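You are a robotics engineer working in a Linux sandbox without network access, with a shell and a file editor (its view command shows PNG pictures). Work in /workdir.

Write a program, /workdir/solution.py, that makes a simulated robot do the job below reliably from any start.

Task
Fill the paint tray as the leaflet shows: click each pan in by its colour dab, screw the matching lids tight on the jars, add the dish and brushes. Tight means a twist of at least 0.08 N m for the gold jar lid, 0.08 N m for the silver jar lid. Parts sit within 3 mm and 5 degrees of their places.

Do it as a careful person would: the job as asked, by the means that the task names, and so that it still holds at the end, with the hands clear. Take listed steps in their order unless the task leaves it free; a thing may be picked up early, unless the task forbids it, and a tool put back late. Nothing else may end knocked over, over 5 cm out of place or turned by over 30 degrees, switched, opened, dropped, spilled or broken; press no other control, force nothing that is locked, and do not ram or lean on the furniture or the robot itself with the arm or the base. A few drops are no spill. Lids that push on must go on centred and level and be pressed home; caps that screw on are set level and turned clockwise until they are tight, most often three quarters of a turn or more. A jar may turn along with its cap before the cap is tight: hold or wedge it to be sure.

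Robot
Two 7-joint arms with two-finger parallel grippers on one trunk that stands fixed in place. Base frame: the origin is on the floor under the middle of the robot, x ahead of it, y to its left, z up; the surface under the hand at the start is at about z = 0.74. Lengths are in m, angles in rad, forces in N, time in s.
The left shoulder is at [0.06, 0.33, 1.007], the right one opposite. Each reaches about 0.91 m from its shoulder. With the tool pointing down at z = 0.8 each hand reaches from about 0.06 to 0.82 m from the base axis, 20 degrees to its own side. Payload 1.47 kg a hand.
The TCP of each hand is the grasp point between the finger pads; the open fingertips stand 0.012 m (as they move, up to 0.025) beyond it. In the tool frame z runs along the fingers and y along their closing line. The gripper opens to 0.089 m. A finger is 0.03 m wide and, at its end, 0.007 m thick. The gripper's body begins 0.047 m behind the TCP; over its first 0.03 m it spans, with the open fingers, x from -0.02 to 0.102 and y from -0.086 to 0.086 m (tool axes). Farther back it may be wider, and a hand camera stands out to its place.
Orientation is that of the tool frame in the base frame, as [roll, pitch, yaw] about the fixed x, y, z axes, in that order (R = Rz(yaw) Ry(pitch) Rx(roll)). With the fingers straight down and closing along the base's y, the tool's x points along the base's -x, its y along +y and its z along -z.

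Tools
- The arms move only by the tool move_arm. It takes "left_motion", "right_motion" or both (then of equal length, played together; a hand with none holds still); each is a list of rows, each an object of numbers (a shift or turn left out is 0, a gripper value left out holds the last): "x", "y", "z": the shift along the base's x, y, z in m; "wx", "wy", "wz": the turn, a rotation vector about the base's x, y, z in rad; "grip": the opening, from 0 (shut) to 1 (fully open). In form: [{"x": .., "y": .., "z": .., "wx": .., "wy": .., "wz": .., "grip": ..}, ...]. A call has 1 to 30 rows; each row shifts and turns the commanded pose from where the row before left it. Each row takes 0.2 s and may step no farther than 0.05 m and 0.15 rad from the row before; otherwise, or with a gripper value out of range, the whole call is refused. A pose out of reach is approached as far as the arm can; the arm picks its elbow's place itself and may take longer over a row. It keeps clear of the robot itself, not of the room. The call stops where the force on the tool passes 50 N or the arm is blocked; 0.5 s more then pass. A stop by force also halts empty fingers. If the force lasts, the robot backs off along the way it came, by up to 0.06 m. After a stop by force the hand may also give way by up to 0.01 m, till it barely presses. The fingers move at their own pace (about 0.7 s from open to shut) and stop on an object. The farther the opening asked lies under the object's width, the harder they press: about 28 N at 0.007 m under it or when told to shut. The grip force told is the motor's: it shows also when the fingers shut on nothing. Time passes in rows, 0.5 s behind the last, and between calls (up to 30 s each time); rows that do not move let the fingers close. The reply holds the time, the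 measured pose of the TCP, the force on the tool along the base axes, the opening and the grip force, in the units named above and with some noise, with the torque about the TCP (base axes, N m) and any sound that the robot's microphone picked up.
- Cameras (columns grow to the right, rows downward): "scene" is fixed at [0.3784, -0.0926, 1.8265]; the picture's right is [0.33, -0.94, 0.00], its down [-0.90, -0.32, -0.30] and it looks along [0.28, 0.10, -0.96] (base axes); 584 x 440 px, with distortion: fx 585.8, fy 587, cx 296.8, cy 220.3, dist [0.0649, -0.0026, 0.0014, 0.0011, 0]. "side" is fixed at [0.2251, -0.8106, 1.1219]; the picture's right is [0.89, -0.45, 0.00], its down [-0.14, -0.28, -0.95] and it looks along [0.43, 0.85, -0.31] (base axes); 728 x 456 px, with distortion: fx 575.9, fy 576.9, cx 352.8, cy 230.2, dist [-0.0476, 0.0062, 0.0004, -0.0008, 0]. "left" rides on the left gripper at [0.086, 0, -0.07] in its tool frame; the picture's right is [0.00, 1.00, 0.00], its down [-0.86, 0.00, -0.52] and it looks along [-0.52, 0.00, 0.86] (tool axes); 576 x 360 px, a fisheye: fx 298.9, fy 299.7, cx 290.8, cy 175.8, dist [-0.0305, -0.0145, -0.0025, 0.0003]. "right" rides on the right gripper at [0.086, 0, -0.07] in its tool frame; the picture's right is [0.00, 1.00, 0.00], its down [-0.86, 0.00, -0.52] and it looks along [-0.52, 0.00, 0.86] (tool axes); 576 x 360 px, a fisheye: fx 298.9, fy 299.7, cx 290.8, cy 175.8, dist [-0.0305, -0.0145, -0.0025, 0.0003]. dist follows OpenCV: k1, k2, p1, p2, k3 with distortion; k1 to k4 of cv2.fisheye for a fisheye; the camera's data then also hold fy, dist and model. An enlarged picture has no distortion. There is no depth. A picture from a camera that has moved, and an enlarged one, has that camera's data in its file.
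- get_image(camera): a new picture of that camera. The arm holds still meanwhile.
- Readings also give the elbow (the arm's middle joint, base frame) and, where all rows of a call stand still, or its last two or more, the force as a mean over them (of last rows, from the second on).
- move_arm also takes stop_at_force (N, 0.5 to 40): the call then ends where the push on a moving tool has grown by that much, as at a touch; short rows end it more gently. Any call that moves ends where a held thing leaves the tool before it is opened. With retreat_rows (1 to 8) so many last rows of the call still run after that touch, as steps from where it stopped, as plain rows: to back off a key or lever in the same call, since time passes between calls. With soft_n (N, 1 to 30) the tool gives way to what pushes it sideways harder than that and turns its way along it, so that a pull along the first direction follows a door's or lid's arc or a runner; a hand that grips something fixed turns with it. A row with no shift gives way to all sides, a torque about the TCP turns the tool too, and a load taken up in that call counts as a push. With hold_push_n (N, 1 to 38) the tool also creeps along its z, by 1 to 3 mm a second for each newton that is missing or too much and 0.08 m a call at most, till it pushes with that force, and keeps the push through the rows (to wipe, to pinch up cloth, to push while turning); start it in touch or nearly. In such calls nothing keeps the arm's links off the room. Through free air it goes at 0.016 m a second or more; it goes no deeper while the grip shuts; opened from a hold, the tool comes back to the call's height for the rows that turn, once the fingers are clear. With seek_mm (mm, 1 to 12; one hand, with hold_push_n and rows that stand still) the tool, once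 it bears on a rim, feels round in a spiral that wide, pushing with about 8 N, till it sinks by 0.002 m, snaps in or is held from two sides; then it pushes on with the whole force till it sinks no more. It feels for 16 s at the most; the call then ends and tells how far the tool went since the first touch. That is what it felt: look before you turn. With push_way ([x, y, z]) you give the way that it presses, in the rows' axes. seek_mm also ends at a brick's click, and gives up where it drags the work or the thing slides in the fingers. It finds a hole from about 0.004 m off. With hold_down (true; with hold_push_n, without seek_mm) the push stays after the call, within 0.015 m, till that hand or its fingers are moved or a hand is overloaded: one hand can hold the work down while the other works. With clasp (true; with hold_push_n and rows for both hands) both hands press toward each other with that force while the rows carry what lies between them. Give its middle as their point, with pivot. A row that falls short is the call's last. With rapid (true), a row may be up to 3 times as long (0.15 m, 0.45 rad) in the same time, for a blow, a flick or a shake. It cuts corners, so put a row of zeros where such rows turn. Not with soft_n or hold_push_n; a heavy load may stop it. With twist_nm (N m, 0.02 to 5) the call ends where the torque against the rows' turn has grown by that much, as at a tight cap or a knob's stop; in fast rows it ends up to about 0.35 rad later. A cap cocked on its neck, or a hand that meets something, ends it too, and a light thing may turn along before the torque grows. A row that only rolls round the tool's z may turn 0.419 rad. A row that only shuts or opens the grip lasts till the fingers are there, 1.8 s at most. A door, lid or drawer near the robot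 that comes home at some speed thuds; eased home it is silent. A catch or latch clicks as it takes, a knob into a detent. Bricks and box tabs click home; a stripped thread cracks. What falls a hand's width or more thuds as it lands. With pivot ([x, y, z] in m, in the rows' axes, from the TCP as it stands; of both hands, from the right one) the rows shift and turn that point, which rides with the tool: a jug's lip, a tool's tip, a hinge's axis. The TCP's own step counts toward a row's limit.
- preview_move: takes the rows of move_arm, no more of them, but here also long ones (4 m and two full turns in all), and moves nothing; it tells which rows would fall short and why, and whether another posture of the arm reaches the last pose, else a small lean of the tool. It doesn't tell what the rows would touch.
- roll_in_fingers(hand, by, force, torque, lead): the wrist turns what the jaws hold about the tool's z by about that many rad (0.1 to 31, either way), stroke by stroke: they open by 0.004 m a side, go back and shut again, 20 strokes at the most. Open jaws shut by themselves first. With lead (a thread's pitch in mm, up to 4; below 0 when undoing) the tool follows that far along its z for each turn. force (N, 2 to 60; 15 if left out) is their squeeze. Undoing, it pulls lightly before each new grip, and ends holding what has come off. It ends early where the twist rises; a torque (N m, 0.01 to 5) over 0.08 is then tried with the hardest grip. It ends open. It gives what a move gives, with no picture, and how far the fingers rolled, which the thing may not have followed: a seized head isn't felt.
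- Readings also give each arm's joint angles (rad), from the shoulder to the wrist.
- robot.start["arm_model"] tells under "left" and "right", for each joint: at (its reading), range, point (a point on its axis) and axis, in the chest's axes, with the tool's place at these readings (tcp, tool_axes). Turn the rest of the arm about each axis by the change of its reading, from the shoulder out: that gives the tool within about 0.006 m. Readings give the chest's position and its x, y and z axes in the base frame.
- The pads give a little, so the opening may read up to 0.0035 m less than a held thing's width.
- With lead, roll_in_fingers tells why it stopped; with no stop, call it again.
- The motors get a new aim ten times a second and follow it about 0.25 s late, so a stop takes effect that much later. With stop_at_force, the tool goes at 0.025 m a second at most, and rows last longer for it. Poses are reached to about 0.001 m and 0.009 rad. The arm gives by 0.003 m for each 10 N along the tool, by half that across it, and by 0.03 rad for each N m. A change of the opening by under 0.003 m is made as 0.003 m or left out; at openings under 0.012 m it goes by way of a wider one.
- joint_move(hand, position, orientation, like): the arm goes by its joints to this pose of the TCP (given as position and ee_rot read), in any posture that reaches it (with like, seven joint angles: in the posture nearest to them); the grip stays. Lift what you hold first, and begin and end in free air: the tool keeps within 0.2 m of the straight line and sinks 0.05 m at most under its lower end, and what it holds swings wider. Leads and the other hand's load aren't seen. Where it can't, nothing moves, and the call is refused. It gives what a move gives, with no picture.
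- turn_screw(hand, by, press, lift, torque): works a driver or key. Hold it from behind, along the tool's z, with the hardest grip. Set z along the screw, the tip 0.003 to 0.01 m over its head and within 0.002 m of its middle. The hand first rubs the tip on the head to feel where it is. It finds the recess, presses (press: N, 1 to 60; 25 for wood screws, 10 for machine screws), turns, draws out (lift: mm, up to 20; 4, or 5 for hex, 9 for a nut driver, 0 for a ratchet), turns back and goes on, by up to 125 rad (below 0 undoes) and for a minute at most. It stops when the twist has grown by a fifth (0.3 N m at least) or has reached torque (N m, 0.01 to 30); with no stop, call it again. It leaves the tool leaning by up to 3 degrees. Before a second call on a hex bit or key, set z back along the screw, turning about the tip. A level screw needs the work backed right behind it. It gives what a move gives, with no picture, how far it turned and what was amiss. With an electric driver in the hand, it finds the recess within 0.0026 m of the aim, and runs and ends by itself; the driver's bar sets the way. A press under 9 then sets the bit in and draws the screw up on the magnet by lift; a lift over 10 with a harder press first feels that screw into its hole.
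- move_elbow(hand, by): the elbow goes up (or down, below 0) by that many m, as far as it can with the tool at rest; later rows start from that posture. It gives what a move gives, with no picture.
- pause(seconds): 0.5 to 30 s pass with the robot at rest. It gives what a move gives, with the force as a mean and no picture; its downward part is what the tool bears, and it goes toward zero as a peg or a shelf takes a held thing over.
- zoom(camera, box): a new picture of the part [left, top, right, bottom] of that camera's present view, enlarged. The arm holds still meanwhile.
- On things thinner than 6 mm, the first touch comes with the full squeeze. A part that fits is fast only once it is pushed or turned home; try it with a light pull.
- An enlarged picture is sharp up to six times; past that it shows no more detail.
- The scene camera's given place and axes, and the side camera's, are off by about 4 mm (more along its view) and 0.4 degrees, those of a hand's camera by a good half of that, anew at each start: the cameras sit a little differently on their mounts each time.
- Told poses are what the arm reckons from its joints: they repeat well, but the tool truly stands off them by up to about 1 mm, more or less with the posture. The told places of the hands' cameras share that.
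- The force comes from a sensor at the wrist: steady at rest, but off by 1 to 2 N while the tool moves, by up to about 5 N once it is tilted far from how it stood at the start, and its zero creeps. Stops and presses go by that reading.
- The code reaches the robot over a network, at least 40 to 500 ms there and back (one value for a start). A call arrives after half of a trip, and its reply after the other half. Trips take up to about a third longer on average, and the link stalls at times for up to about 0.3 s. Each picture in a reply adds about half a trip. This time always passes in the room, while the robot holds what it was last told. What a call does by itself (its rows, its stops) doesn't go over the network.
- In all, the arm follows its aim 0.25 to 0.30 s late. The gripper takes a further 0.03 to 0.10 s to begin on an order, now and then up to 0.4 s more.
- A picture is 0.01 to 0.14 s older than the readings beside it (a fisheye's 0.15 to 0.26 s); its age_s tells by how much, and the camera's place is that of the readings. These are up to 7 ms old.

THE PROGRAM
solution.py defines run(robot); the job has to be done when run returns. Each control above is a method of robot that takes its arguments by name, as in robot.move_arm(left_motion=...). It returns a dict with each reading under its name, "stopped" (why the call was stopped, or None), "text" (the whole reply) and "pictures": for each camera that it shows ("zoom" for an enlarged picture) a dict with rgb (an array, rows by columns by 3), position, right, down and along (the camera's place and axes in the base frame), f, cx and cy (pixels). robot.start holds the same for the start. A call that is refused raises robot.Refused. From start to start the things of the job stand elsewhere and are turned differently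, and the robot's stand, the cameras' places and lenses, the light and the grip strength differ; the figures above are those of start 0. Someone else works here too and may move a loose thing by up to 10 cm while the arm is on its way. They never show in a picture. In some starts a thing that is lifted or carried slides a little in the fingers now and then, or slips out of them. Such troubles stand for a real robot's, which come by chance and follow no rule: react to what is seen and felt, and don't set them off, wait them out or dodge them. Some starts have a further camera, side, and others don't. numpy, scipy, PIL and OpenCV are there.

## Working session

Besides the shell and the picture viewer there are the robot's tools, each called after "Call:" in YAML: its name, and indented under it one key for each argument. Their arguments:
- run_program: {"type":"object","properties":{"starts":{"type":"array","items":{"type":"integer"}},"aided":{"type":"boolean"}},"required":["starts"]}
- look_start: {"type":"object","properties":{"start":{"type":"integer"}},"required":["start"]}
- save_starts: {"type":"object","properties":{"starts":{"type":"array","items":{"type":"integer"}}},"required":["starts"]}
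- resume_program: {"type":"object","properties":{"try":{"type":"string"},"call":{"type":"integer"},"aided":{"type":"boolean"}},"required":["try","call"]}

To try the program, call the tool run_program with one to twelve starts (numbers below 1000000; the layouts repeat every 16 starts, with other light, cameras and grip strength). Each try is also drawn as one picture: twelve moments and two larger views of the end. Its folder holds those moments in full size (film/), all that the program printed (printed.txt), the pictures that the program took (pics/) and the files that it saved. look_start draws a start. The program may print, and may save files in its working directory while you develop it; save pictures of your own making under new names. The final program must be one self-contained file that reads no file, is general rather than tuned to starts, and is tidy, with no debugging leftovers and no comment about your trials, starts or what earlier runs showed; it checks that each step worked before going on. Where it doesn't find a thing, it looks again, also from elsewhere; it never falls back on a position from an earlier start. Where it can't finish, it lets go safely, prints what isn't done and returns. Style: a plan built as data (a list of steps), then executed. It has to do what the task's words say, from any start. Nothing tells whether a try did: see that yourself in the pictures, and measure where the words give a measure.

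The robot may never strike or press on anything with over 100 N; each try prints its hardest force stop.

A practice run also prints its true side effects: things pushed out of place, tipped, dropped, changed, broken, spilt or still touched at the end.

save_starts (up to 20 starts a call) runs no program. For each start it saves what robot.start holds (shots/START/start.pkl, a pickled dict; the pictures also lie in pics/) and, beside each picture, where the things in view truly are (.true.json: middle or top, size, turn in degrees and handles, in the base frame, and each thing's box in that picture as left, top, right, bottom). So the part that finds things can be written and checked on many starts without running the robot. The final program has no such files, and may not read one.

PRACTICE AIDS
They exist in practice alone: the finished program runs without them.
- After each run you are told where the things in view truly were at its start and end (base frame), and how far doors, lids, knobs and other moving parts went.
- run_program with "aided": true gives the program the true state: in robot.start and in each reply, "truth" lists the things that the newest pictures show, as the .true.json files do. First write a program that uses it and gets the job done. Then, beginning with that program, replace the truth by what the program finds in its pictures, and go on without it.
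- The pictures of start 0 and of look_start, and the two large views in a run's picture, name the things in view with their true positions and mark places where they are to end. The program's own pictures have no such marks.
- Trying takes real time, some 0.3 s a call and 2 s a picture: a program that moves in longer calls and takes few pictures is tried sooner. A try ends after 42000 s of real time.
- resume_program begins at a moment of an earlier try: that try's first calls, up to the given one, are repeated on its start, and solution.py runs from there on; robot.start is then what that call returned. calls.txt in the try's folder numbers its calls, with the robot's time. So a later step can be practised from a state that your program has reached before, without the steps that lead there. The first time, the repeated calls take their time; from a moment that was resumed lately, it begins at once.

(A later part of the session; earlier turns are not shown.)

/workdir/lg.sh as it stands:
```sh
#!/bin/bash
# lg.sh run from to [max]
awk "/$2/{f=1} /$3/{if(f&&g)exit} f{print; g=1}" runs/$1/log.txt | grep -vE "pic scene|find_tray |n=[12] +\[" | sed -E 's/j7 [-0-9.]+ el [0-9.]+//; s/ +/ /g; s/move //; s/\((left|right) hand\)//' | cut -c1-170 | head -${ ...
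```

Call:
run_program:
  starts: [20,21,23,24,25,27]

```text
start 20: the program ran to its end; ended at 1071 s after 539 calls; force stops 0; side effects: none; picture: runs/024_start20/film.png
truly, at the start (base frame, m): paint tray middle [0.581, -0.003, 0.755], turned 1.0 degrees; gold wax jar middle [0.575, -0.319, 0.757], turned 91.0 degrees; silver wax jar middle [0.595, -0.253, 0.757], turned -70.0 degrees; mixing dish middle [0.517, -0.517, 0.748], turned 63.0 degrees; blue paintbrush middle [0.739, -0.29, 0.756], turned -90.0 degrees; blue paintbrush middle [0.781, -0.29, 0.756], turned -90.0 degrees; white paint pan middle [0.745, 0.447, 0.746], turned -92.0 degrees; yellow paint pan middle [0.521, 0.266, 0.746], turned -168.0 degrees; orange paint pan middle [0.824, 0.27, 0.746], turned -12.0 degrees; red paint pan middle [0.748, 0.238, 0.746], turned -105.0 degrees; pink paint pan middle [0.849, 0.4, 0.746], turned 62.0 degrees; purple paint pan middle [0.616, 0.222, 0.746], turned -178.0 degrees; blue paint pan middle [0.605, 0.367, 0.746], turned -32.0 degrees; teal paint pan middle [0.691, 0.168, 0.746], turned -88.0 degrees; green paint pan middle [0.792, 0.199, 0.746], turned -92.0 degrees; brown paint pan middle [0.55, 0.431, 0.746], turned 20.0 degrees
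truly, at the end (base frame, m): paint tray middle [0.581, -0.004, 0.755], turned 1.0 degrees; gold wax jar middle [0.635, 0.046, 0.773], turned 93.0 degrees; silver wax jar middle [0.698, 0.047, 0.773], turned 3.0 degrees; mixing dish middle [0.68, -0.041, 0.764], turned 1.0 degrees; blue paintbrush middle [0.536, -0.274, 0.745], turned -15.0 degrees; blue paintbrush middle [0.532, -0.055, 0.768], turned 1.0 degrees; white paint pan middle [0.458, 0.042, 0.762], turned -179.0 degrees; yellow paint pan middle [0.484, 0.042, 0.762], turned -179.0 degrees; orange paint pan middle [0.51, 0.043, 0.762], turned 1.0 degrees; red paint pan middle [0.536, 0.044, 0.762], turned -178.0 degrees; pink paint pan middle [0.562, 0.044, 0.762], turned -179.0 degrees; purple paint pan middle [0.588, 0.045, 0.762], turned -179.0 degrees; blue paint pan middle [0.459, -0.012, 0.762], turned 1.0 degrees; teal paint pan middle [0.485, -0.012, 0.762], turned 1.0 degrees; green paint pan middle [0.511, -0.011, 0.762], turned 1.0 degrees; brown paint pan middle [0.537, -0.01, 0.762], turned 2.0 degrees
grey pan: the grey pan is not where it was
black pan: the black pan has slid in the fingers
second brush: the right hand did not arrive (stopped in row 13 (right hand): the held thing left the tool; the commanded pose is now the measured one)
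second brush: the second brush is not where it was
not done: ['second brush']

start 21: the program ran to its end; ended at 831 s after 514 calls; force stops 0; side effects: none; picture: runs/024_start21/film.png
truly, at the start (base frame, m): paint tray middle [0.554, 0.049, 0.755], turned -20.0 degrees; gold wax jar middle [0.516, -0.263, 0.757], turned -162.0 degrees; silver wax jar middle [0.434, -0.175, 0.757], turned -125.0 degrees; mixing dish middle [0.503, -0.361, 0.748], turned 125.0 degrees; blue paintbrush middle [0.689, -0.24, 0.756], turned -90.0 degrees; blue paintbrush middle [0.731, -0.24, 0.756], turned -90.0 degrees; white paint pan middle [0.679, 0.49, 0.746], turned 133.0 degrees; yellow paint pan middle [0.58, 0.427, 0.746], turned -55.0 degrees; orange paint pan middle [0.748, 0.312, 0.746], turned 127.0 degrees; red paint pan middle [0.711, 0.239, 0.746], turned 73.0 degrees; pink paint pan middle [0.828, 0.379, 0.746], turned 169.0 degrees; purple paint pan middle [0.402, 0.272, 0.746], turned 169.0 degrees; blue paint pan middle [0.735, 0.397, 0.746], turned 164.0 degrees; teal paint pan middle [0.615, 0.235, 0.746], turned -87.0 degrees; green paint pan middle [0.675, 0.332, 0.746], turned -64.0 degrees; brown paint pan middle [0.434, 0.414, 0.746], turned 71.0 degrees
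truly, at the end (base frame, m): paint tray middle [0.553, 0.047, 0.755], turned -20.0 degrees; gold wax jar middle [0.621, 0.073, 0.773], turned -111.0 degrees; silver wax jar middle [0.68, 0.052, 0.773], turned -109.0 degrees; mixing dish middle [0.632, -0.024, 0.764], turned 160.0 degrees; blue paintbrush middle [0.489, 0.017, 0.768], turned -20.0 degrees; blue paintbrush middle [0.479, -0.011, 0.768], turned -20.0 degrees; white paint pan middle [0.455, 0.133, 0.762], turned 160.0 degrees; yellow paint pan middle [0.479, 0.125, 0.762], turned -20.0 degrees; orange paint pan middle [0.504, 0.116, 0.762], turned -20.0 degrees; red paint pan middle [0.528, 0.107, 0.762], turned -20.0 degrees; pink paint pan middle [0.553, 0.098, 0.762], turned 160.0 degrees; purple paint pan middle [0.577, 0.089, 0.762], turned 160.0 degrees; blue paint pan middle [0.436, 0.082, 0.762], turned 160.0 degrees; teal paint pan middle [0.461, 0.074, 0.762], turned -20.0 degrees; green paint pan middle [0.485, 0.065, 0.762], turned -20.0 degrees; brown paint pan middle [0.51, 0.056, 0.762], turned -20.0 degrees
brown pan: the brown pan has slid in the fingers
brown pan: the brown pan has slid in the fingers
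gold jar: the gold jar has slid in the fingers
not done: []

start 23: the program ran to its end; ended at 881 s after 480 calls; force stops 0; side effects: none; picture: runs/024_start23/film.png
truly, at the start (base frame, m): paint tray middle [0.503, 0.047, 0.755], turned 17.0 degrees; gold wax jar middle [0.419, -0.236, 0.757], turned 29.0 degrees; silver wax jar middle [0.495, -0.204, 0.757], turned -110.0 degrees; mixing dish middle [0.635, -0.38, 0.748], turned 113.0 degrees; blue paintbrush middle [0.689, -0.24, 0.756], turned -90.0 degrees; blue paintbrush middle [0.731, -0.24, 0.756], turned -90.0 degrees; white paint pan middle [0.62, 0.539, 0.746], turned -144.0 degrees; yellow paint pan middle [0.388, 0.353, 0.746], turned -20.0 degrees; orange paint pan middle [0.695, 0.316, 0.746], turned -26.0 degrees; red paint pan middle [0.624, 0.239, 0.746], turned -90.0 degrees; pink paint pan middle [0.766, 0.473, 0.746], turned 144.0 degrees; purple paint pan middle [0.534, 0.305, 0.746], turned -5.0 degrees; blue paint pan middle [0.627, 0.353, 0.746], turned 101.0 degrees; teal paint pan middle [0.432, 0.269, 0.746], turned -161.0 degrees; green paint pan middle [0.67, 0.248, 0.746], turned -164.0 degrees; brown paint pan middle [0.517, 0.444, 0.746], turned 45.0 degrees
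truly, at the end (base frame, m): paint tray middle [0.502, 0.047, 0.755], turned 17.0 degrees; gold wax jar middle [0.541, 0.109, 0.773], turned 16.0 degrees; silver wax jar middle [0.602, 0.128, 0.773], turned -73.0 degrees; mixing dish middle [0.635, -0.38, 0.748], turned 113.0 degrees; blue paintbrush middle [0.689, -0.24, 0.756], turned -90.0 degrees; blue paintbrush middle [0.731, -0.24, 0.756], turned -90.0 degrees; white paint pan middle [0.371, 0.058, 0.762], turned -163.0 degrees; yellow paint pan middle [0.396, 0.066, 0.762], turned 17.0 degrees; orange paint pan middle [0.421, 0.073, 0.762], turned 17.0 degrees; red paint pan middle [0.446, 0.081, 0.762], turned 17.0 degrees; pink paint pan middle [0.471, 0.088, 0.762], turned -163.0 degrees; purple paint pan middle [0.496, 0.096, 0.762], turned 17.0 degrees; blue paint pan middle [0.387, 0.007, 0.762], turned -163.0 degrees; teal paint pan middle [0.412, 0.014, 0.762], turned -163.0 degrees; green paint pan middle [0.437, 0.022, 0.762], turned -163.0 degrees; brown paint pan middle [0.462, 0.029, 0.762], turned 17.0 degrees
gold lid: the gold lid did not run tight
silver lid: the silver lid did not run tight
silver lid: the silver lid did not run tight
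silver lid: the silver lid was not found
not done: ['silver lid', 'dish', 'first brush', 'second brush']

start 24: the program crashed; ended at 181 s after 106 calls; force stops 0; side effects: none; picture: runs/024_start24/film.png
truly, at the start (base frame, m): paint tray middle [0.602, -0.034, 0.755], turned -85.0 degrees; gold wax jar middle [0.501, -0.381, 0.757], turned 178.0 degrees; silver wax jar middle [0.331, -0.098, 0.757], turned -56.0 degrees; mixing dish middle [0.59, -0.464, 0.748], turned -41.0 degrees; blue paintbrush middle [0.689, -0.34, 0.756], turned -90.0 degrees; blue paintbrush middle [0.731, -0.34, 0.756], turned -90.0 degrees; white paint pan middle [0.56, 0.388, 0.746], turned -97.0 degrees; yellow paint pan middle [0.652, 0.326, 0.746], turned -101.0 degrees; orange paint pan middle [0.821, 0.091, 0.746], turned -85.0 degrees; red paint pan middle [0.706, 0.201, 0.746], turned -92.0 degrees; pink paint pan middle [0.737, 0.35, 0.746], turned 65.0 degrees; purple paint pan middle [0.441, 0.04, 0.746], turned -118.0 degrees; blue paint pan middle [0.62, 0.178, 0.746], turned -68.0 degrees; teal paint pan middle [0.476, 0.19, 0.746], turned -106.0 degrees; green paint pan middle [0.762, 0.091, 0.746], turned -174.0 degrees; brown paint pan middle [0.538, 0.232, 0.746], turned -16.0 degrees
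truly, at the end (base frame, m): paint tray middle [0.601, -0.035, 0.755], turned -85.0 degrees; gold wax jar middle [0.501, -0.381, 0.757], turned 178.0 degrees; silver wax jar middle [0.331, -0.098, 0.757], turned -56.0 degrees; mixing dish middle [0.59, -0.464, 0.748], turned -41.0 degrees; blue paintbrush middle [0.689, -0.34, 0.756], turned -90.0 degrees; blue paintbrush middle [0.731, -0.34, 0.756], turned -90.0 degrees; white paint pan middle [0.639, 0.091, 0.762], turned 94.0 degrees; yellow paint pan middle [0.641, 0.065, 0.762], turned 94.0 degrees; orange paint pan middle [0.691, 0.26, 0.746], turned -96.0 degrees; red paint pan middle [0.706, 0.201, 0.746], turned -92.0 degrees; pink paint pan middle [0.737, 0.35, 0.746], turned 65.0 degrees; purple paint pan middle [0.441, 0.04, 0.746], turned -118.0 degrees; blue paint pan middle [0.62, 0.178, 0.746], turned -68.0 degrees; teal paint pan middle [0.476, 0.19, 0.746], turned -106.0 degrees; green paint pan middle [0.762, 0.091, 0.746], turned -174.0 degrees; brown paint pan middle [0.538, 0.232, 0.746], turned -16.0 degrees
orange pan: the left hand did not arrive (it fell short)
orange pan: the left hand did not arrive (it fell short)
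orange pan: the left hand did not arrive (it fell short)
orange pan: the left hand did not arrive (it fell short)
Traceback (most recent call last):
  File "solution.py", line 1339, in run
    Job(robot, make_plan()).execute()
    ~~~~~~~~~~~~~~~~~~~~~~~~~~~~~~~^^
  File "solution.py", line 1334, in execute
    self.park(arm)
    ~~~~~~~~~^^^^^
  File "solution.py", line 999, in park
    arm.travel(tool_pose([0.22, 0.52 * side, 1.05], -0.5 * side), TABLE + 0.12)
    ~~~~~~~~~~^^^^^^^^^^^^^^^^^^^^^^^^^^^^^^^^^^^^^^^^^^^^^^^^^^^^^^^^^^^^^^^^^
  File "solution.py", line 528, in travel
    self.move(self.aim.at_level(max(level, self.aim.p[2])), goal.at_level(max(level, goal.p[2])), opening=opening)
    ~~~~~~~~~^^^^^^^^^^^^^^^^^^^^^^^^^^^^^^^^^^^^^^^^^^^^^^^^^^^^^^^^^^^^^^^^^^^^^^^^^^^^^^^^^^^^^^^^^^^^^^^^^^^^^
  File "solution.py", line 522, in move
    raise Trouble(f"the {self.side} hand did not arrive ({stopped or 'it fell short'})")
<run_path>.Trouble: the left hand did not arrive (it fell short)

start 25: the program ran to its end; ended at 726 s after 468 calls; force stops 0; side effects: none; picture: runs/024_start25/film.png
truly, at the start (base frame, m): paint tray middle [0.587, -0.148, 0.755], turned -90.0 degrees; gold wax jar middle [0.407, -0.404, 0.757], turned -120.0 degrees; silver wax jar middle [0.499, -0.377, 0.757], turned 144.0 degrees; mixing dish middle [0.592, -0.608, 0.748], turned -87.0 degrees; blue paintbrush middle [0.689, -0.44, 0.756], turned -90.0 degrees; blue paintbrush middle [0.731, -0.44, 0.756], turned -90.0 degrees; white paint pan middle [0.507, 0.293, 0.746], turned -13.0 degrees; yellow paint pan middle [0.647, 0.237, 0.746], turned -56.0 degrees; orange paint pan middle [0.695, 0.132, 0.746], turned -62.0 degrees; red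 paint pan middle [0.739, -0.003, 0.746], turned 124.0 degrees; pink paint pan middle [0.605, 0.348, 0.746], turned 102.0 degrees; purple paint pan middle [0.438, 0.096, 0.746], turned 126.0 degrees; blue paint pan middle [0.594, 0.234, 0.746], turned -91.0 degrees; teal paint pan middle [0.519, 0.1, 0.746], turned 132.0 degrees; green paint pan middle [0.614, 0.072, 0.746], turned 112.0 degrees; brown paint pan middle [0.498, 0.186, 0.746], turned 161.0 degrees
truly, at the end (base frame, m): paint tray middle [0.588, -0.148, 0.755], turned -91.0 degrees; gold wax jar middle [0.636, -0.203, 0.773], turned -91.0 degrees; silver wax jar middle [0.635, -0.265, 0.778], turned -179.0 degrees; mixing dish middle [0.592, -0.608, 0.748], turned -87.0 degrees; blue paintbrush middle [0.689, -0.44, 0.756], turned -90.0 degrees; blue paintbrush middle [0.731, -0.44, 0.756], turned -90.0 degrees; white paint pan middle [0.637, -0.027, 0.762], turned -90.0 degrees; yellow paint pan middle [0.637, -0.053, 0.762], turned -90.0 degrees; orange paint pan middle [0.637, -0.079, 0.762], turned -91.0 degrees; red paint pan middle [0.636, -0.105, 0.762], turned -91.0 degrees; pink paint pan middle [0.636, -0.131, 0.762], turned 89.0 degrees; purple paint pan middle [0.636, -0.157, 0.762], turned 89.0 degrees; blue paint pan middle [0.583, -0.026, 0.762], turned -91.0 degrees; teal paint pan middle [0.583, -0.052, 0.762], turned 89.0 degrees; green paint pan middle [0.583, -0.078, 0.762], turned 89.0 degrees; brown paint pan middle [0.582, -0.104, 0.762], turned 89.0 degrees
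white pan: the white pan has slid in the fingers
pink pan: the pink pan has slid in the fingers
purple pan: the purple pan has slid in the fingers
silver jar: the right hand did not arrive (stopped in row 8 (right hand): the held thing left the tool; the commanded pose is now the measured one)
not done: ['silver jar', 'gold lid', 'silver lid', 'dish', 'first brush', 'second brush']

start 27: the program ran to its end; ended at 896 s after 465 calls; force stops 0; side effects: none; picture: runs/024_start27/film.png
truly, at the start (base frame, m): paint tray middle [0.558, -0.192, 0.755], turned -14.0 degrees; gold wax jar middle [0.552, -0.43, 0.757], turned -98.0 degrees; silver wax jar middle [0.471, -0.405, 0.757], turned -106.0 degrees; mixing dish middle [0.438, -0.501, 0.748], turned 21.0 degrees; blue paintbrush middle [0.689, -0.44, 0.756], turned -90.0 degrees; blue paintbrush middle [0.731, -0.44, 0.756], turned -90.0 degrees; white paint pan middle [0.725, 0.167, 0.746], turned -127.0 degrees; yellow paint pan middle [0.47, 0.144, 0.746], turned 161.0 degrees; orange paint pan middle [0.841, 0.079, 0.746], turned 37.0 degrees; red paint pan middle [0.661, 0.09, 0.746], turned 169.0 degrees; pink paint pan middle [0.748, 0.286, 0.746], turned -90.0 degrees; purple paint pan middle [0.525, 0.024, 0.746], turned -2.0 degrees; blue paint pan middle [0.499, 0.201, 0.746], turned -57.0 degrees; teal paint pan middle [0.427, 0.066, 0.746], turned -110.0 degrees; green paint pan middle [0.705, 0.044, 0.746], turned -95.0 degrees; brown paint pan middle [0.566, 0.187, 0.746], turned -101.0 degrees
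truly, at the end (base frame, m): paint tray middle [0.558, -0.193, 0.755], turned -13.0 degrees; gold wax jar middle [0.623, -0.159, 0.773], turned -103.0 degrees; silver wax jar middle [0.684, -0.174, 0.773], turned -102.0 degrees; mixing dish middle [0.645, -0.254, 0.764], turned -13.0 degrees; blue paintbrush middle [0.498, -0.23, 0.768], turned -13.0 degrees; blue paintbrush middle [0.491, -0.259, 0.768], turned -13.0 degrees; white paint pan middle [0.451, -0.118, 0.762], turned 167.0 degrees; yellow paint pan middle [0.476, -0.124, 0.762], turned 167.0 degrees; orange paint pan middle [0.501, -0.13, 0.762], turned -13.0 degrees; red paint pan middle [0.527, -0.136, 0.762], turned 167.0 degrees; pink paint pan middle [0.552, -0.142, 0.762], turned -13.0 degrees; purple paint pan middle [0.577, -0.148, 0.762], turned -13.0 degrees; blue paint pan middle [0.438, -0.17, 0.762], turned -13.0 degrees; teal paint pan middle [0.464, -0.176, 0.762], turned 167.0 degrees; green paint pan middle [0.489, -0.182, 0.762], turned -13.0 degrees; brown paint pan middle [0.514, -0.188, 0.762], turned -13.0 degrees
not done: []
```

```bash
cd /workdir; grep -n "PRINT" runs/024_*/log.txt | cut -c1-150; echo; ./lg.sh 024_start20 "PERFORM black" "PERFORM gold jar" 60
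```

```text
runs/024_start20/log.txt:468:PRINT grey pan: the grey pan is not where it was
runs/024_start20/log.txt:536:PRINT black pan: the black pan has slid in the fingers
runs/024_start20/log.txt:823:PRINT second brush: the right hand did not arrive (stopped in row 13 (right hand): the held thing left the tool; the comm
runs/024_start20/log.txt:846:PRINT second brush: the second brush is not where it was
runs/024_start20/log.txt:851:PRINT not done: ['second brush']
runs/024_start21/log.txt:414:PRINT brown pan: the brown pan has slid in the fingers
runs/024_start21/log.txt:451:PRINT brown pan: the brown pan has slid in the fingers
runs/024_start21/log.txt:595:PRINT gold jar: the gold jar has slid in the fingers
runs/024_start21/log.txt:816:PRINT not done: []
runs/024_start23/log.txt:580:PRINT gold lid: the gold lid did not run tight
runs/024_start23/log.txt:653:PRINT silver lid: the silver lid did not run tight
runs/024_start23/log.txt:697:PRINT silver lid: the silver lid did not run tight
runs/024_start23/log.txt:733:PRINT silver lid: the silver lid was not found
runs/024_start23/log.txt:738:PRINT not done: ['silver lid', 'dish', 'first brush', 'second brush']
runs/024_start24/log.txt:151:PRINT orange pan: the left hand did not arrive (it fell short)
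runs/024_start24/log.txt:158:PRINT orange pan: the left hand did not arrive (it fell short)
runs/024_start24/log.txt:165:PRINT orange pan: the left hand did not arrive (it fell short)
runs/024_start24/log.txt:172:PRINT orange pan: the left hand did not arrive (it fell short)
runs/024_start25/log.txt:69:PRINT white pan: the white pan has slid in the fingers
runs/024_start25/log.txt:297:PRINT pink pan: the pink pan has slid in the fingers
runs/024_start25/log.txt:372:PRINT purple pan: the purple pan has slid in the fingers
runs/024_start25/log.txt:715:PRINT silver jar: the right hand did not arrive (stopped in row 8 (right hand): the held thing left the tool; the command
runs/024_start25/log.txt:720:PRINT not done: ['silver jar', 'gold lid', 'silver lid', 'dish', 'first brush', 'second brush']
runs/024_start27/log.txt:734:PRINT not done: []

PERFORM black pan
TAKE black pan left grip<-3.0 0.0 29.0|180.0 0.0>
 c340 588.5 l n=17 [0.6206, 0.2647, 0.8054] [-1.463 0.006] F [0.7, 0.1, -0.2] w 0.0423 0.0 
 c341 pic left
 fit locate <618.2 266.3 740.0|96.9 0.0> moved 0.81
 c343 593.1 l n=10 stop_=4 [0.6188, 0.2632, 0.7686] [-1.45 0.004] F [0.8, 0.4, 0.0] w 0.0423 0.0 
 c345 pic left
fit_in_hand -> (<-2.5 0.0 29.0|180.0 0.0> 0.7500) 
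 c346 599.2 l n=17 [0.5927, -0.0097, 0.81] [0.026 0.004] F [0.6, 0.2, 0.3] w 0.0299 27.4 
 c347 pic left
fit_in_hand -> (<-0.2 0.0 29.0|180.0 0.0> 0.4862) 
PRINT black pan: the black pan has slid in the fingers
RECOVER
 c348 601.3 l n=3 [0.5931, -0.0097, 0.8397] [0.024 0.005] F [0.7, -0.1, 0.0] w 0.0299 27.8 
free_spot black pan -> <550.0 -160.0 740.0|135.0 0.0> 
SET_DOWN <550.0 -160.0 740.0|135.0 0.0>
 c349 603.7 l n=8 [0.5516, -0.1611, 0.8094] [-0.78 0.003] F [0.4, 0.3, 0.2] w 0.0299 28.1 
 c350 606.2 l n=8 stop_=4 [0.5519, -0.1615, 0.7808] [-0.78 0.003] F [1.0, -0.2, 0.2] w 0.0299 28.2 
 c351 608.6 l n=9 stop_=3 [0.5519, -0.1623, 0.7714] [-0.789 0.005] F [0.7, 0.0, 0.4] w 0.0299 27.6 stop 8 : FORCE
 c353 611.3 l n=3 [0.5523, -0.1618, 0.8029] [-0.789 0.005] F [0.7, 0.0, 0.0] w 0.0421 0.1 
PERFORM black pan
SURVEY
 c354 617.1 l n=24 [0.2192, 0.5203, 1.0747] [-0.494 0.002] F [0.5, 0.0, 0.1] w 0.0421 0.0 
 c362 628.3 r n=18 [0.5366, -0.0356, 0.904] [0.552 0.004] F [-0.3, -0.3, 0.0] w 0.0888 0.0 
 c363 pic right
 fit find_tray_near <580.3 -3.6 755.9|1.2 0.0> moved 0.87
 fit find_tray_near <580.3 -3.6 756.0|1.2 0.0> moved 0.87
TAKE black pan left grip<-3.0 0.0 29.0|180.0 0.0>
 c364 633.7 r n=18 [0.2198, -0.5209, 1.0739] [0.499 0.009] F [-0.4, -0.1, 0.4] w 0.0888 0.0 
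 c365 639.4 l n=23 [0.5537, -0.1628, 0.8054] [-0.787 0.003] F [0.6, -0.2, 0.2] w 0.0421 0.0 
 c366 pic left
 fit locate <549.8 -160.4 740.0|135.2 0.0> moved 0.85
 c368 644.0 l n=10 stop_=4 [0.5523, -0.1613, 0.7682] [-0.778 0.002] F [0.7, 0.4, -0.1] w 0.0421 0.1 
 c370 pic left
fit_in_hand -> (<-2.6 0.0 28.7|180.0 0.0> 0.7500) 
 c371 648.6 l n=9 [0.5927, -0.0083, 0.8097] [0.026 0.001] F [0.6, 0.2, -0.1] w 0.0299 28.2 
 c372 pic left
fit_in_hand -> (<-2.4 0.0 28.7|180.0 0.0> 0.7337) 
 fit find_tray_near <580.2 -4.2 756.3|1.2 0.0> moved 0.88
 fit find_tray_near <580.0 -4.2 756.0|1.2 0.0> moved 0.85
 c374 652.4 l n=4 stop_=4 [0.5913, -0.0092, 0.7945] [0.021 0.001] F [0.7, 0.1, 0.1] w 0.0299 28.3 
 c375 653.4 l n=1 stop_=5 [0.5911, -0.0105, 0.7917] [0.021 0.002] F [0.4, 0.4, -0.2] w 0.0299 28.0 
 c376 655.2 l n=7 stop_=5 [0.5912, -0.0101, 0.7859] [0.021 0.001] F [0.7, 0.5, 0.7] w 0.0299 27.6 stop 5 : FORCE
touch_down <590.8 -9.9 784.7|1.2 0.0> -> 0.0012 
 c378 657.9 l n=3 [0.5908, -0.0097, 0.8173] [0.021 0.002] F [0.4, 0.2, -0.1] w 0.0368 0.1 
 c380 661.1 l n=6 stop_=4 [0.5886, -0.0104, 0.7958] [0.021 0.001] F [0.7, 0.4, 0.3] w 0.0 22.7 
 c381 662.8 l n=6 stop_=3 [0.5892, -0.0103, 0.7933] [0.021 0.001] F [0.6, 0.2, 0.8] w 0.0 22.1 stop 4 : FORCE
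 c382 664.4 l n=4 [0.5885, -0.0101, 0.7931] [0.021 0.013] F [1.2, -0.2, 10.9] w 0.0 21.7 
 c383 666.1 l n=4 [0.588, -0.0097, 0.7929] [0.021 0.025] F [1.0, -0.3, 21.1] w 0.0 22.0 
 c384 667.7 l n=4 [0.5878, -0.0092, 0.7919] [0.021 0.038] F [3.6, -1.2, 28.2] w 0.0 22.1 heard: snap
 c385 669.1 l n=3 [0.5883, -0.0098, 0.7928] [0.021 0.001] F [0.4, 0.2, -0.2] w 0.0 22.7 
 c388 pic left
 fit find_tray_near <580.1 -4.2 756.4|1.4 0.0> moved 0.91
 fit find_tray_near <580.0 -4.2 756.0|1.3 0.0> moved 0.86
 fit sits_right <587.7 -10.1 756.0|1.3 0.0> moved <-0.5 -0.1 0.0|-0.1 0.0> 0.97
sits_right -> True 
```

```bash
cd /workdir; for s in 20 21 23 25 27; do echo == $s; grep -E "^fit_in_hand|PERFORM|PRINT" runs/024_start$s/log.txt | sed -E 's/fit_in_hand ->//; s/PERFORM /\n/' | tr -d '\n' | sed -E 's/([a-z]+ (pan|jar|lid|brush) \(|dish \()/\n\1/g' | cut -c1-260; echo; done
```

```text
== 20

white pan (<1.4 0.0 29.6|0.0 0.0> 0.6180)  (<1.4 0.0 29.6|0.0 0.0> 0.5707) 
yellow pan (<-2.8 0.0 28.6|0.0 0.0> 0.7500)  (<-2.8 0.0 28.6|0.0 0.0> 0.7312) 
orange pan (<-5.6 -0.0 29.1|180.0 14.3> 0.9402)  (<-3.4 0.0 28.9|180.0 0.0> 0.8833)  (<-3.4 -0.0 28.9|180.0 0.0> 0.7405) 
red pan (<-3.0 0.0 28.7|0.0 0.0> 0.7500)  (<-2.9 0.0 28.7|0.0 0.0> 0.7473) 
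pink pan (<-9.5 -0.0 28.3|-90.0 25.8> 0.8720)  (<-2.4 0.0 29.7|180.0 0.0> 0.5833)  (<-2.6 0.0 29.7|180.0 0.0> 0.5294) 
purple pan (<-3.4 -0.0 28.9|0.0 0.0> 0.7500)  (<-3.4 -0.0 28.9|0.0 0.0> 0.8441) 
blue pan (<0.2 0.0 29.0|180.0 0.0> 0.7557)  (<0.2 0.0 29.0|180.0 0.0> 0.7459) 
teal pan (<-2.7 0.0 29.2|180.0 0.0> 0.7167)  (<-2.7 0.0 29.2|180.0 0.0> 0.7433) 
green pan (<-2.7 0.0 28.6|-90.0 8.6> 0.7456)  (<-3.2 0.0 29.0|180.0 0.0> 0.7459)  (<-3.2 0.0 29.0|180.0 0.0> 0.7459) 
brown pan (<-2.2 -0.0 28.6|-0.0 0.0> 0.7500)  (<-2.2 -0.0 28.6|-0.0 0.0> 0.7459) grey panPRINT grey pan: the grey pan is not where it 
wasgrey pan (<-2.5 0.0 30.0|180.0 0.0> 0.7569)  (<-2.5 0.0 30.0|180.0 0.0> 0.8457) 
black pan (<-2.5 0.0 29.0|180.0 0.0> 0.7500)  (<-0.2 0.0 29.0|180.0 0.0> 0.4862) PRINT black pan: the black pan has slid in the 
fingersblack pan (<-2.6 0.0 28.7|180.0 0.0> 0.7500)  (<-2.4 0.0 28.7|180.0 0.0> 0.7337) 
gold jar (<0.4 0.0 36.3|0.0 0.0> 0.8082)  (<0.3 -0.0 36.3|0.0 0.0> 0.8476) 
silver jar (<0.3 0.0 36.8|-0.0 0.0> 0.8473)  (<1.5 0.0 38.7|-90.0 0.0> 0.7775)  (<1.5 0.0 38.7|-90.0 0.0> 0.7552) 
gold lid (<0.0 -0.0 27.9|0.0 0.0> 0.8459)  (<0.1 -0.0 27.9|0.0 0.0> 0.8179) 
silver lid (<0.6 0.0 27.9|0.0 0.0> 0.9524)  (<0.9 0.0 28.1|-60.0 0.0> 0.8535)  (<0.8 0.0 28.1|-60.0 0.0> 0.7708) 
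dish (<0.6 0.0 32.3|0.0 0.0> 0.8234)  (<0.4 0.0 32.3|0.0 0.0> 0.6523)  (<0.3 0.0 32.3|0.0 0.0> 0.7926) 
first brush (<-0.8 -0.0 26.9|0.0 0.0> 0.4922)  (<-0.8 -0.0 26.9|0.0 0.0> 0.7119) 
second brush (<0.6 0.0 28.0|0.0 0.0> 0.5553) PRINT second brush: the right hand did not arrive (stopped in row 13 (right hand): the held thing left the tool; the commanded pose is now the measured one)second brushPRINT second brush: the second brush is not whe

== 21

white pan (<0.2 0.0 28.6|180.0 0.0> 0.5141)  (<0.1 0.0 28.6|180.0 0.0> 0.5083) 
yellow pan (<-2.7 0.0 28.7|180.0 0.0> 0.7514)  (<-2.7 0.0 28.7|180.0 0.0> 0.7459) 
orange pan (<-2.4 0.0 28.0|-0.0 0.0> 0.7486)  (<-2.4 -0.0 28.0|-0.0 0.0> 0.8798) 
red pan (<-2.3 0.0 28.8|-0.0 0.0> 0.7500)  (<-2.4 0.0 28.8|0.0 0.0> 0.7459) 
pink pan (<-14.5 0.0 27.1|180.0 37.2> 0.9950)  (<-2.4 0.0 29.4|180.0 0.0> 0.6944)  (<-2.5 0.0 29.4|180.0 0.0> 0.6108)  (<-2.2 0.0 29.4|180.0 0.0> 0.5514) 
purple pan (<-2.8 0.0 28.8|180.0 0.0> 0.7500)  (<-2.8 0.0 28.8|180.0 0.0> 0.7459) 
blue pan (<0.0 0.0 28.6|180.0 0.0> 0.7528)  (<0.0 0.0 28.6|180.0 0.0> 0.7514) 
teal pan (<-2.5 0.0 28.9|180.0 0.0> 0.7514)  (<-2.5 0.0 28.9|180.0 0.0> 0.7459) 
green pan (<-3.4 0.0 28.7|180.0 0.0> 0.7473)  (<-3.3 0.0 28.7|180.0 0.0> 0.7676) 
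brown pan (<-2.3 0.0 28.3|0.0 0.0> 0.7500)  (<0.0 0.0 28.3|-0.0 0.0> 0.4862) PRINT brown pan: the brown pan has slid in the 
fingersbrown pan (<-3.4 0.0 29.8|180.0 0.0> 0.7541)  (<-1.1 0.0 29.8|180.0 0.0> 0.6452) PRINT brown pan: the brown pan has slid in the 
fingersbrown pan (<-3.1 0.0 30.3|180.0 0.0> 0.7486)  (<-3.1 0.0 30.3|180.0 0.0> 0.7819) 
grey pan (<-3.2 0.0 28.5|180.0 0.0> 0.7514)  (<-3.1 0.0 28.5|-180.0 0.0> 0.8424) 
black pan (<-3.2 0.0 28.5|180.0 0.0> 0.7514)  (<-3.2 0.0 28.5|180.0 0.0> 0.7391) 
gold jar (<1.4 -0.0 36.3|0.0 0.0> 0.8655)  (<3.3 -0.0 36.3|0.0 0.0> 0.5319) PRINT gold jar: the gold jar has slid in the 
fingersgold jar (<0.9 0.0 37.8|-90.0 0.0> 0.8134)  (<0.9 0.0 37.8|-90.0 0.0> 0.8152) 
silver jar (<0.5 0.0 36.7|-90.0 0.0> 0.8043)  (<0.5 -0.0 36.7|-90.0 0.0> 0.7791) 
gold lid (<1.9 -0.0 27.6|30.0 0.0> 0.8213)  (<1.9 0.0 27.6|30.0 0.0> 0.7626) 
silver lid (<0.8 0.0 27.7|-60.0 0.0> 0.8115)  (<0.8 0.0 27.7|-60.0 0.0> 0.7745) 
dish (<1.1 -0.0 30.1|180.0 0.0> 0.6134)  (<1.0 -0.0 30.1|180.0 0.0> 0.6977) 
first brush (<-0.0 0.0 26.4|0.0 0.0> 0.5815)  (<0.1 0.0 26.4|0.0 0.0> 0.6744) 
second brush (<-1.4 0.0 27.3|0.0 0.0> 0.5361)  (<-1.2 0.0 27.3|0.0 0.0> 0.7215) PRINT not done: []

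== 23

white pan (<0.4 0.0 28.6|-0.0 0.0> 0.5141)  (<0.4 0.0 28.6|-0.0 0.0> 0.5165) 
yellow pan (<-3.6 0.0 28.4|180.0 0.0> 0.7459)  (<-3.6 0.0 28.4|180.0 0.0> 0.7784) 
orange pan (<-2.5 0.0 29.1|180.0 0.0> 0.7569)  (<-2.5 -0.0 29.1|180.0 0.0> 0.7366) 
red pan (<-3.4 0.0 28.4|180.0 0.0> 0.7500)  (<-3.3 0.0 28.4|180.0 0.0> 0.7405) 
pink pan (<-1.5 0.0 28.2|180.0 8.6> 0.7542)  (<-3.2 0.0 28.6|180.0 0.0> 0.7500)  (<-3.2 -0.0 28.6|180.0 0.0> 0.7459) 
purple pan (<-3.1 0.0 29.9|0.0 0.0> 0.7923)  (<-3.0 0.0 29.9|-0.0 0.0> 0.8770) 
blue pan (<0.8 -0.0 28.3|180.0 0.0> 0.7557)  (<0.9 -0.0 28.3|180.0 0.0> 0.7459) 
teal pan (<-2.4 0.0 28.6|0.0 0.0> 0.7542)  (<-2.2 0.0 28.6|0.0 0.0> 0.6811) 
green pan (<-3.1 0.0 29.0|-0.0 0.0> 0.7514)  (<-3.1 0.0 29.0|0.0 0.0> 0.7647) 
brown pan (<-2.9 0.0 28.5|-0.0 0.0> 0.7486)  (<-2.9 0.0 28.5|-0.0 0.0> 0.7568) 
grey pan (<-2.4 0.0 28.4|0.0 0.0> 0.7528)  (<-2.4 0.0 28.4|0.0 0.0> 0.8324) 
black pan (<-2.7 0.0 28.7|0.0 0.0> 0.7500)  (<-2.7 0.0 28.7|-0.0 0.0> 0.7581) 
gold jar (<-0.7 0.0 37.9|0.0 0.0> 0.8116)  (<-0.7 0.0 37.9|0.0 0.0> 0.8349) 
silver jar (<1.4 -0.0 36.8|-90.0 0.0> 0.8900)  (<1.4 0.0 36.8|-90.0 0.0> 0.8824) 
gold lid (<1.9 -0.0 29.0|30.0 0.0> 0.8778)  (<1.7 -0.0 29.0|30.0 0.0> 0.7762) PRINT gold lid: the gold lid did not run 
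tightgold lid (<-0.5 0.0 27.9|60.0 0.0> 0.8893)  (<-0.6 0.0 27.9|60.0 0.0> 0.7552) 
silver lid (<0.9 -0.0 27.0|0.0 0.0> 0.9053)  (<0.9 -0.0 27.0|0.0 0.0> 0.7446) PRINT silver lid: the silver lid did not run 
tightsilver lid (<0.8 0.0 28.8|0.0 0.0> 0.8530)  (<0.9 0.0 28.8|-0.0 0.0> 0.9147) PRINT silver lid: the silver lid did not run tightsilver lidPRINT silver lid: the silver lid was not foundPRINT not done: ['silver lid', 'dish', 'first brush', 'second brush']

== 25

white pan (<1.2 0.0 28.6|180.0 0.0> 0.7232)  (<2.8 0.0 28.6|180.0 0.0> 0.3571) PRINT white pan: the white pan has slid in the 
fingerswhite pan (<-0.0 0.0 29.3|180.0 0.0> 0.7247)  (<-0.0 0.0 29.3|180.0 0.0> 0.5380) 
yellow pan (<-1.8 -0.0 29.5|-180.0 0.0> 0.6389)  (<-1.8 -0.0 29.5|-180.0 0.0> 0.5459)  (<-1.7 -0.0 29.5|-180.0 0.0> 0.6413) 
orange pan (<-0.0 0.0 28.5|180.0 0.0> 0.7472)  (<-0.0 -0.0 28.5|180.0 0.0> 0.7978) 
red pan (<-10.7 -0.0 28.9|180.0 25.8> 0.9534)  (<3.4 0.0 28.6|-180.0 0.0> 0.7571)  (<3.5 0.0 28.6|-180.0 0.0> 0.7514) 
pink pan (<0.9 0.0 29.3|180.0 0.0> 0.6313)  (<3.5 0.0 29.1|180.0 0.0> 0.7022)  (<4.7 0.0 29.1|180.0 0.0> 0.4385) PRINT pink pan: the pink pan has slid in the 
fingerspink pan (<-4.3 0.0 29.8|0.0 0.0> 0.7322)  (<-4.3 0.0 29.8|0.0 0.0> 0.7684) 
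purple pan (<2.2 0.0 28.7|-0.0 0.0> 0.7571)  (<4.1 0.0 28.7|-0.0 0.0> 0.6393) PRINT purple pan: the purple pan has slid in the 
fingerspurple pan (<1.4 0.0 28.9|0.0 0.0> 0.7571)  (<1.5 0.0 28.9|0.0 0.0> 0.7569)  (<1.4 0.0 28.9|0.0 0.0> 0.7569) 
blue pan (<-0.1 0.0 29.8|180.0 0.0> 0.7374)  (<-0.1 0.0 29.8|180.0 0.0> 0.7043) 
teal pan (<-2.7 0.0 29.1|180.0 0.0> 0.5635)  (<-2.7 0.0 29.1|180.0 0.0> 0.6000) 
green pan (<-2.2 0.0 29.0|180.0 0.0> 0.7542)  (<-2.2 0.0 29.0|180.0 0.0> 0.6576) 
brown pan (<-2.9 0.0 28.3|180.0 0.0> 0.7680)  (<-2.8 0.0 28.3|180.0 0.0> 0.8261) 
grey pan (<2.0 0.0 29.7|0.0 0.0> 0.8667)  (<1.8 0.0 29.7|0.0 0.0> 0.5189) 
black pan (<-2.7 0.0 28.9|0.0 8.6> 0.7514)  (<4.0 0.0 29.2|-0.0 0.0> 0.7556)  (<4.1 -0.0 29.2|-0.0 0.0> 0.7594) 
gold jar (<-0.6 0.0 37.1|-90.0 0.0> 0.8337)  (<-0.5 0.0 37.1|-90.0 0.0> 0.8192) 
silver jar (<-0.1 -0.0 36.5|-90.0 0.0> 0.7904) PRINT silver jar: the right hand did not arrive (stopped in row 8 (right hand): the held thing left the tool; the commanded pose is now the measured one)PRINT not done: ['silver jar', 'gold lid', 'silver lid', 'di

== 27

white pan (<0.5 0.0 28.6|0.0 0.0> 0.6554)  (<0.3 0.0 28.6|0.0 0.0> 0.5580) 
yellow pan (<-3.2 -0.0 28.4|180.0 0.0> 0.7680)  (<-3.2 -0.0 28.4|180.0 0.0> 0.7446) 
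orange pan (<-14.3 0.0 26.5|-90.0 37.2> 0.9931)  (<-3.0 -0.0 29.1|0.0 0.0> 0.7956)  (<-3.0 -0.0 29.1|0.0 0.0> 0.7326) 
red pan (<-3.2 0.0 29.9|180.0 0.0> 0.7541)  (<-3.2 0.0 29.9|180.0 0.0> 0.7566) 
pink pan (<-2.6 0.0 28.8|180.0 0.0> 0.6278)  (<-2.5 0.0 28.8|180.0 0.0> 0.9784) 
purple pan (<-2.5 0.0 29.1|0.0 0.0> 0.7459)  (<-2.5 0.0 29.1|0.0 0.0> 0.7581) 
blue pan (<0.2 0.0 29.0|180.0 0.0> 0.7571)  (<0.1 0.0 29.0|180.0 0.0> 0.7527) 
teal pan (<-2.3 0.0 29.8|0.0 0.0> 0.7569)  (<-2.4 0.0 29.8|0.0 0.0> 0.7447) 
green pan (<-2.6 -0.0 28.4|180.0 0.0> 0.7444)  (<-2.6 -0.0 28.4|180.0 0.0> 0.7717) 
brown pan (<-3.2 -0.0 29.2|180.0 0.0> 0.7514)  (<-3.3 -0.0 29.2|180.0 0.0> 0.7688) 
grey pan (<-2.2 0.0 28.3|-90.0 8.6> 0.7544)  (<-2.1 0.0 28.6|0.0 0.0> 0.8156)  (<-2.1 0.0 28.6|-0.0 0.0> 0.7568) 
black pan (<-2.1 0.0 28.5|0.0 0.0> 0.7486)  (<-2.2 -0.0 28.5|0.0 0.0> 0.7676) 
gold jar (<0.1 -0.0 37.6|-90.0 0.0> 0.6102)  (<-0.0 -0.0 37.6|-90.0 0.0> 0.6192) 
silver jar (<-0.9 0.0 37.2|-90.0 0.0> 0.5652)  (<-0.9 -0.0 37.2|-90.0 0.0> 0.6150) 
gold lid (<0.1 -0.0 27.3|-0.0 0.0> 0.7218)  (<0.1 -0.0 27.3|0.0 0.0> 0.6868) 
silver lid (<-0.1 -0.0 28.4|-30.0 0.0> 0.7462)  (<-0.2 -0.0 28.4|-30.0 0.0> 0.7133) 
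dish (<0.6 0.0 31.0|0.0 0.0> 0.7285)  (<0.6 0.0 31.0|0.0 0.0> 0.6081)  (<0.4 0.0 31.0|0.0 0.0> 0.5578) 
first brush (<0.3 0.0 27.5|0.0 0.0> 0.4872)  (<0.4 0.0 27.5|0.0 0.0> 0.5350) 
second brush (<0.0 0.0 28.4|0.0 0.0> 0.4549)  (<0.2 0.0 28.4|0.0 0.0> 0.5285) PRINT not done: []
```

```bash
cd /workdir; ./lg.sh 024_start23 "PERFORM gold lid" "not done" 190 | grep -v "fit find_tray_near" | cut -c1-330 | grep -vE "^ c[0-9]+ [0-9.]+ [lr] n=(1[0-9]|2[0-9]) \[" | head -110; grep -h "roll" runs/024_start23/log.txt | cut -c1-420
```

```text
PERFORM gold lid
TAKE gold lid right grip<0.0 0.0 27.8|30.0 0.0>
 c359 pic right
 fit locate <586.3 -145.7 740.0|0.0 0.0> moved 0.86
 c361 521.8 r n=14 stop_=4 [0.5852, -0.1457, 0.7688] [0.525 0.005] F [-0.1, 0.4, 0.2] w 0.0492 0.1 
 c363 pic right
fit_in_hand -> (<1.9 -0.0 29.0|30.0 0.0> 0.8778) 
 c365 pic right
fit_in_hand -> (<1.7 -0.0 29.0|30.0 0.0> 0.7762) 
 c367 528.2 r n=1 stop_=4 [0.5368, 0.1089, 0.8255] [0.286 0.004] F [-0.1, 0.1, 0.0] w 0.036 28.2 
 c368 529.0 r n=1 stop_=3 [0.5373, 0.108, 0.8231] [0.284 0.004] F [-0.2, 0.1, 0.3] w 0.036 28.5 
 c369 530.4 r n=10 stop_=3 [0.5374, 0.108, 0.8187] [0.284 0.004] F [-0.1, 0.4, 0.8] w 0.036 28.0 stop 4 : FORCE
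touch_down <537.6 108.5 810.2|16.6 0.0> -> 0.0085 
 c370 531.8 r n=12 stop_=4 [0.5377, 0.1082, 0.8187] [0.284 0.004] F [-0.3, 0.2, 1.0] w 0.036 27.9 stop 4 : FORCE
 c371 564.4 roll r n=0 by=12.0 force=25 torqu=0.18 lead=3.0 [0.5401, 0.1117, 0.8243] [0.632 0.008] F [-0.1, 0.1, 0.3] w 0.0 20.4 fingers rolled: 5.934 strokes: 3 stopped:
 c373 566.7 r n=3 [0.5396, 0.1111, 0.8573] [0.632 0.007] F [-0.2, 0.2, 0.3] w 0.0476 0.0 
PRINT gold lid: the gold lid did not run tight
RECOVER
 c375 568.9 r n=3 [0.5395, 0.1115, 0.8864] [0.632 0.008] F [-0.2, 0.3, 0.4] w 0.0596 0.1 
PERFORM gold lid
SURVEY
 c386 pic left
TAKE gold lid right grip<0.0 0.0 27.8|60.0 0.0>
 c389 pic right
 fit locate <502.6 198.3 740.0|-0.1 0.0> moved 0.89
 c391 596.5 r n=14 stop_=4 [0.5038, 0.1988, 0.7675] [1.045 0.004] F [0.1, 0.2, 0.6] w 0.0476 0.0 
 c393 pic right
fit_in_hand -> (<-0.5 0.0 27.9|60.0 0.0> 0.8893) 
 c394 600.5 r n=9 [0.5415, 0.1102, 0.8257] [0.289 0.004] F [0.2, 0.1, 1.0] w 0.036 27.6 
 c395 pic right
fit_in_hand -> (<-0.6 0.0 27.9|60.0 0.0> 0.7552) 
 c397 602.7 r n=1 stop_=4 [0.5403, 0.1084, 0.8243] [0.283 0.004] F [0.1, 0.1, 0.5] w 0.036 27.8 
 c398 603.5 r n=1 stop_=3 [0.5399, 0.108, 0.8213] [0.283 0.004] F [-0.2, 0.3, 0.2] w 0.036 27.8 
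 c399 604.8 r n=10 stop_=3 [0.54, 0.1084, 0.8178] [0.283 0.004] F [0.3, -0.1, 0.3] w 0.036 27.8 stop 4 : FORCE
touch_down <539.8 107.9 809.1|16.4 0.0> -> 0.0087 
 c400 607.0 r n=12 stop_=4 [0.541, 0.1084, 0.814] [0.283 0.004] F [1.2, 0.6, 1.2] w 0.036 28.1 stop 8 : FORCE
 c401 655.9 roll r n=0 by=12.0 force=25 torqu=0.18 lead=3.0 [0.5406, 0.1083, 0.8103] [0.963 0.005] F [-0.2, -0.2, 0.4] w 0.054 0.0 fingers rolled: 9.495 strokes: 6 stoppe
 c403 658.1 r n=3 [0.5405, 0.108, 0.8428] [0.963 0.005] F [0.2, -0.1, 0.3] w 0.048 0.0 
 c404 pic right
 fit sits_right <540.5 108.6 781.2|16.4 0.0> moved <0.4 0.5 0.0|-0.0 0.0> 0.69
sits_right -> True 
PERFORM silver lid
TAKE silver lid right grip<0.0 0.0 27.8|0.0 0.0>
 c406 pic right
 fit locate <600.3 -264.1 740.0|-0.1 0.0> moved 0.87
 c408 666.6 r n=15 stop_=4 [0.6, -0.2638, 0.7671] [0.002 0.003] F [0.2, -0.1, 0.7] w 0.048 0.0 
 c410 pic right
fit_in_hand -> (<0.9 -0.0 27.0|0.0 0.0> 0.9053) 
 c412 pic right
fit_in_hand -> (<0.9 -0.0 27.0|0.0 0.0> 0.7446) 
 c414 673.9 r n=2 stop_=4 [0.599, 0.1266, 0.8229] [0.29 0.003] F [0.3, -0.5, 0.7] w 0.036 27.7 
 c415 674.7 r n=1 stop_=3 [0.5984, 0.1277, 0.8202] [0.291 0.003] F [0.2, 0.0, 0.5] w 0.036 27.5 
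 c416 676.1 r n=10 stop_=3 [0.5988, 0.1277, 0.817] [0.29 0.003] F [-0.2, -0.2, 1.3] w 0.036 27.7 stop 4 : FORCE
touch_down <598.9 126.8 808.2|16.6 0.0> -> 0.0088 
 c417 677.6 r n=12 stop_=4 [0.5989, 0.1277, 0.817] [0.29 0.002] F [-0.2, -0.1, 1.4] w 0.036 27.2 stop 5 : FORCE
 c418 709.6 roll r n=0 by=12.0 force=25 torqu=0.18 lead=3.0 [0.6015, 0.13, 0.8242] [0.986 0.007] F [0.1, -0.1, 0.6] w 0.0 22.2 fingers rolled: 5.585 strokes: 3 stopped: t
 c420 712.0 r n=3 [0.6012, 0.1296, 0.857] [0.986 0.007] F [0.0, -0.1, 0.8] w 0.0484 0.1 
PRINT silver lid: the silver lid did not run tight
RECOVER
 c422 714.1 r n=3 [0.6013, 0.1298, 0.8863] [0.986 0.005] F [0.1, -0.1, 0.3] w 0.0604 0.0 
PERFORM silver lid
SURVEY
 c433 pic left
TAKE silver lid left grip<0.0 0.0 27.8|0.0 0.0>
 c434 730.4 l n=8 [0.6717, 0.1438, 0.8245] [-0.007 0.002] F [0.0, -0.2, -0.4] w 0.0484 0.1 
 c435 pic left
 fit locate <670.9 145.0 740.0|-0.1 0.0> moved 0.94
 c437 735.1 l n=15 stop_=4 [0.6703, 0.1444, 0.7678] [0. 0.002] F [0.1, -0.2, -0.2] w 0.0484 0.1 
 c439 pic left
fit_in_hand -> (<0.8 0.0 28.8|0.0 0.0> 0.8530) 
 c440 738.5 l n=6 [0.6002, 0.127, 0.8294] [0.29 0.001] F [0.1, -0.4, -0.4] w 0.0364 27.7 
 c441 pic left
fit_in_hand -> (<0.9 0.0 28.8|-0.0 0.0> 0.9147) 
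 c443 740.9 l n=1 stop_=4 [0.5993, 0.127, 0.8248] [0.281 0. ] F [0.1, -0.1, -0.3] w 0.0364 27.5 
 c444 741.6 l n=1 stop_=3 [0.5995, 0.1271, 0.8219] [0.281 0.002] F [0.0, -0.1, -0.2] w 0.0364 28.2 
 c445 743.1 l n=10 stop_=3 [0.6001, 0.1269, 0.8188] [0.281 0.002] F [0.3, 0.0, 0.3] w 0.0364 27.7 stop 5 : FORCE
touch_down <599.4 127.1 810.0|16.4 0.0> -> 0.0088 
 c446 744.5 l n=12 stop_=4 [0.5997, 0.1266, 0.8188] [0.281 0.002] F [0.0, 0.0, 0.3] w 0.0364 27.8 stop 4 : FORCE
 c447 787.1 roll l n=0 by=12.0 force=25 torqu=0.18 lead=3.0 [0.5981, 0.127, 0.8194] [-2.304 0.01 ] F [0.0, -0.1, -0.2] w 0.0544 0.1 fingers rolled: 12.008 strokes: 5
 c448 838.0 roll l n=0 by=12.0 force=25 torqu=0.18 lead=3.0 [0.5986, 0.1268, 0.82] [-1.735 0.009] F [0.0, -0.1, -0.2] w 0.0544 0.1 fingers rolled: 12.008 strokes: 5
 c450 840.1 l n=3 [0.5981, 0.1261, 0.8518] [-1.736 0.009] F [0.2, -0.1, 0.0] w 0.0484 0.0 
PRINT silver lid: the silver lid did not run tight
RECOVER
 c452 842.7 l n=3 [0.5984, 0.1259, 0.8822] [-1.735 0.009] F [0.1, -0.1, -0.1] w 0.0604 0.0 
PERFORM silver lid
SURVEY
 c463 pic left
 c464 pic left
 c465 pic left
 c466 pic left
 c467 pic left
 c470 pic right
 c471 pic right
 c472 pic right
 c473 pic right
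 c474 pic right
 c477 pic left
PRINT silver lid: the silver lid was not found
RECOVER
 c479 876.8 l n=3 [0.47, 0.0808, 0.9365] [-0.546 0.004] F [-0.1, -0.2, -0.3] w 0.0888 0.0 
  c371 564.4 roll r n=0 by=12.0 force=25 torqu=0.18 lead=3.0 [0.5401, 0.1117, 0.8243] [0.632 0.008] F [-0.1, 0.1, 0.3] w 0.0 20.4 j7 0.0 el 1.18 fingers rolled: 5.934 strokes: 3 stopped: the grip shut on nothing
  c401 655.9 roll r n=0 by=12.0 force=25 torqu=0.18 lead=3.0 [0.5406, 0.1083, 0.8103] [0.963 0.005] F [-0.2, -0.2, 0.4] w 0.054 0.0 j7 -0.2 el 1.18 fingers rolled: 9.495 strokes: 6 stopped: the twist at the wrist rose to the torque asked for
  c418 709.6 roll r n=0 by=12.0 force=25 torqu=0.18 lead=3.0 [0.6015, 0.13, 0.8242] [0.986 0.007] F [0.1, -0.1, 0.6] w 0.0 22.2 j7 -0.2 el 1.09 fingers rolled: 5.585 strokes: 3 stopped: the grip shut on nothing
  c447 787.1 roll l n=0 by=12.0 force=25 torqu=0.18 lead=3.0 [0.5981, 0.127, 0.8194] [-2.304  0.01 ] F [0.0, -0.1, -0.2] w 0.0544 0.1 j7 -1.7 el 1.23 fingers rolled: 12.008 strokes: 5
  c448 838.0 roll l n=0 by=12.0 force=25 torqu=0.18 lead=3.0 [0.5986, 0.1268, 0.82] [-1.735  0.009] F [0.0, -0.1, -0.2] w 0.0544 0.1 j7 -1.2 el 1.23 fingers rolled: 12.008 strokes: 5
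```

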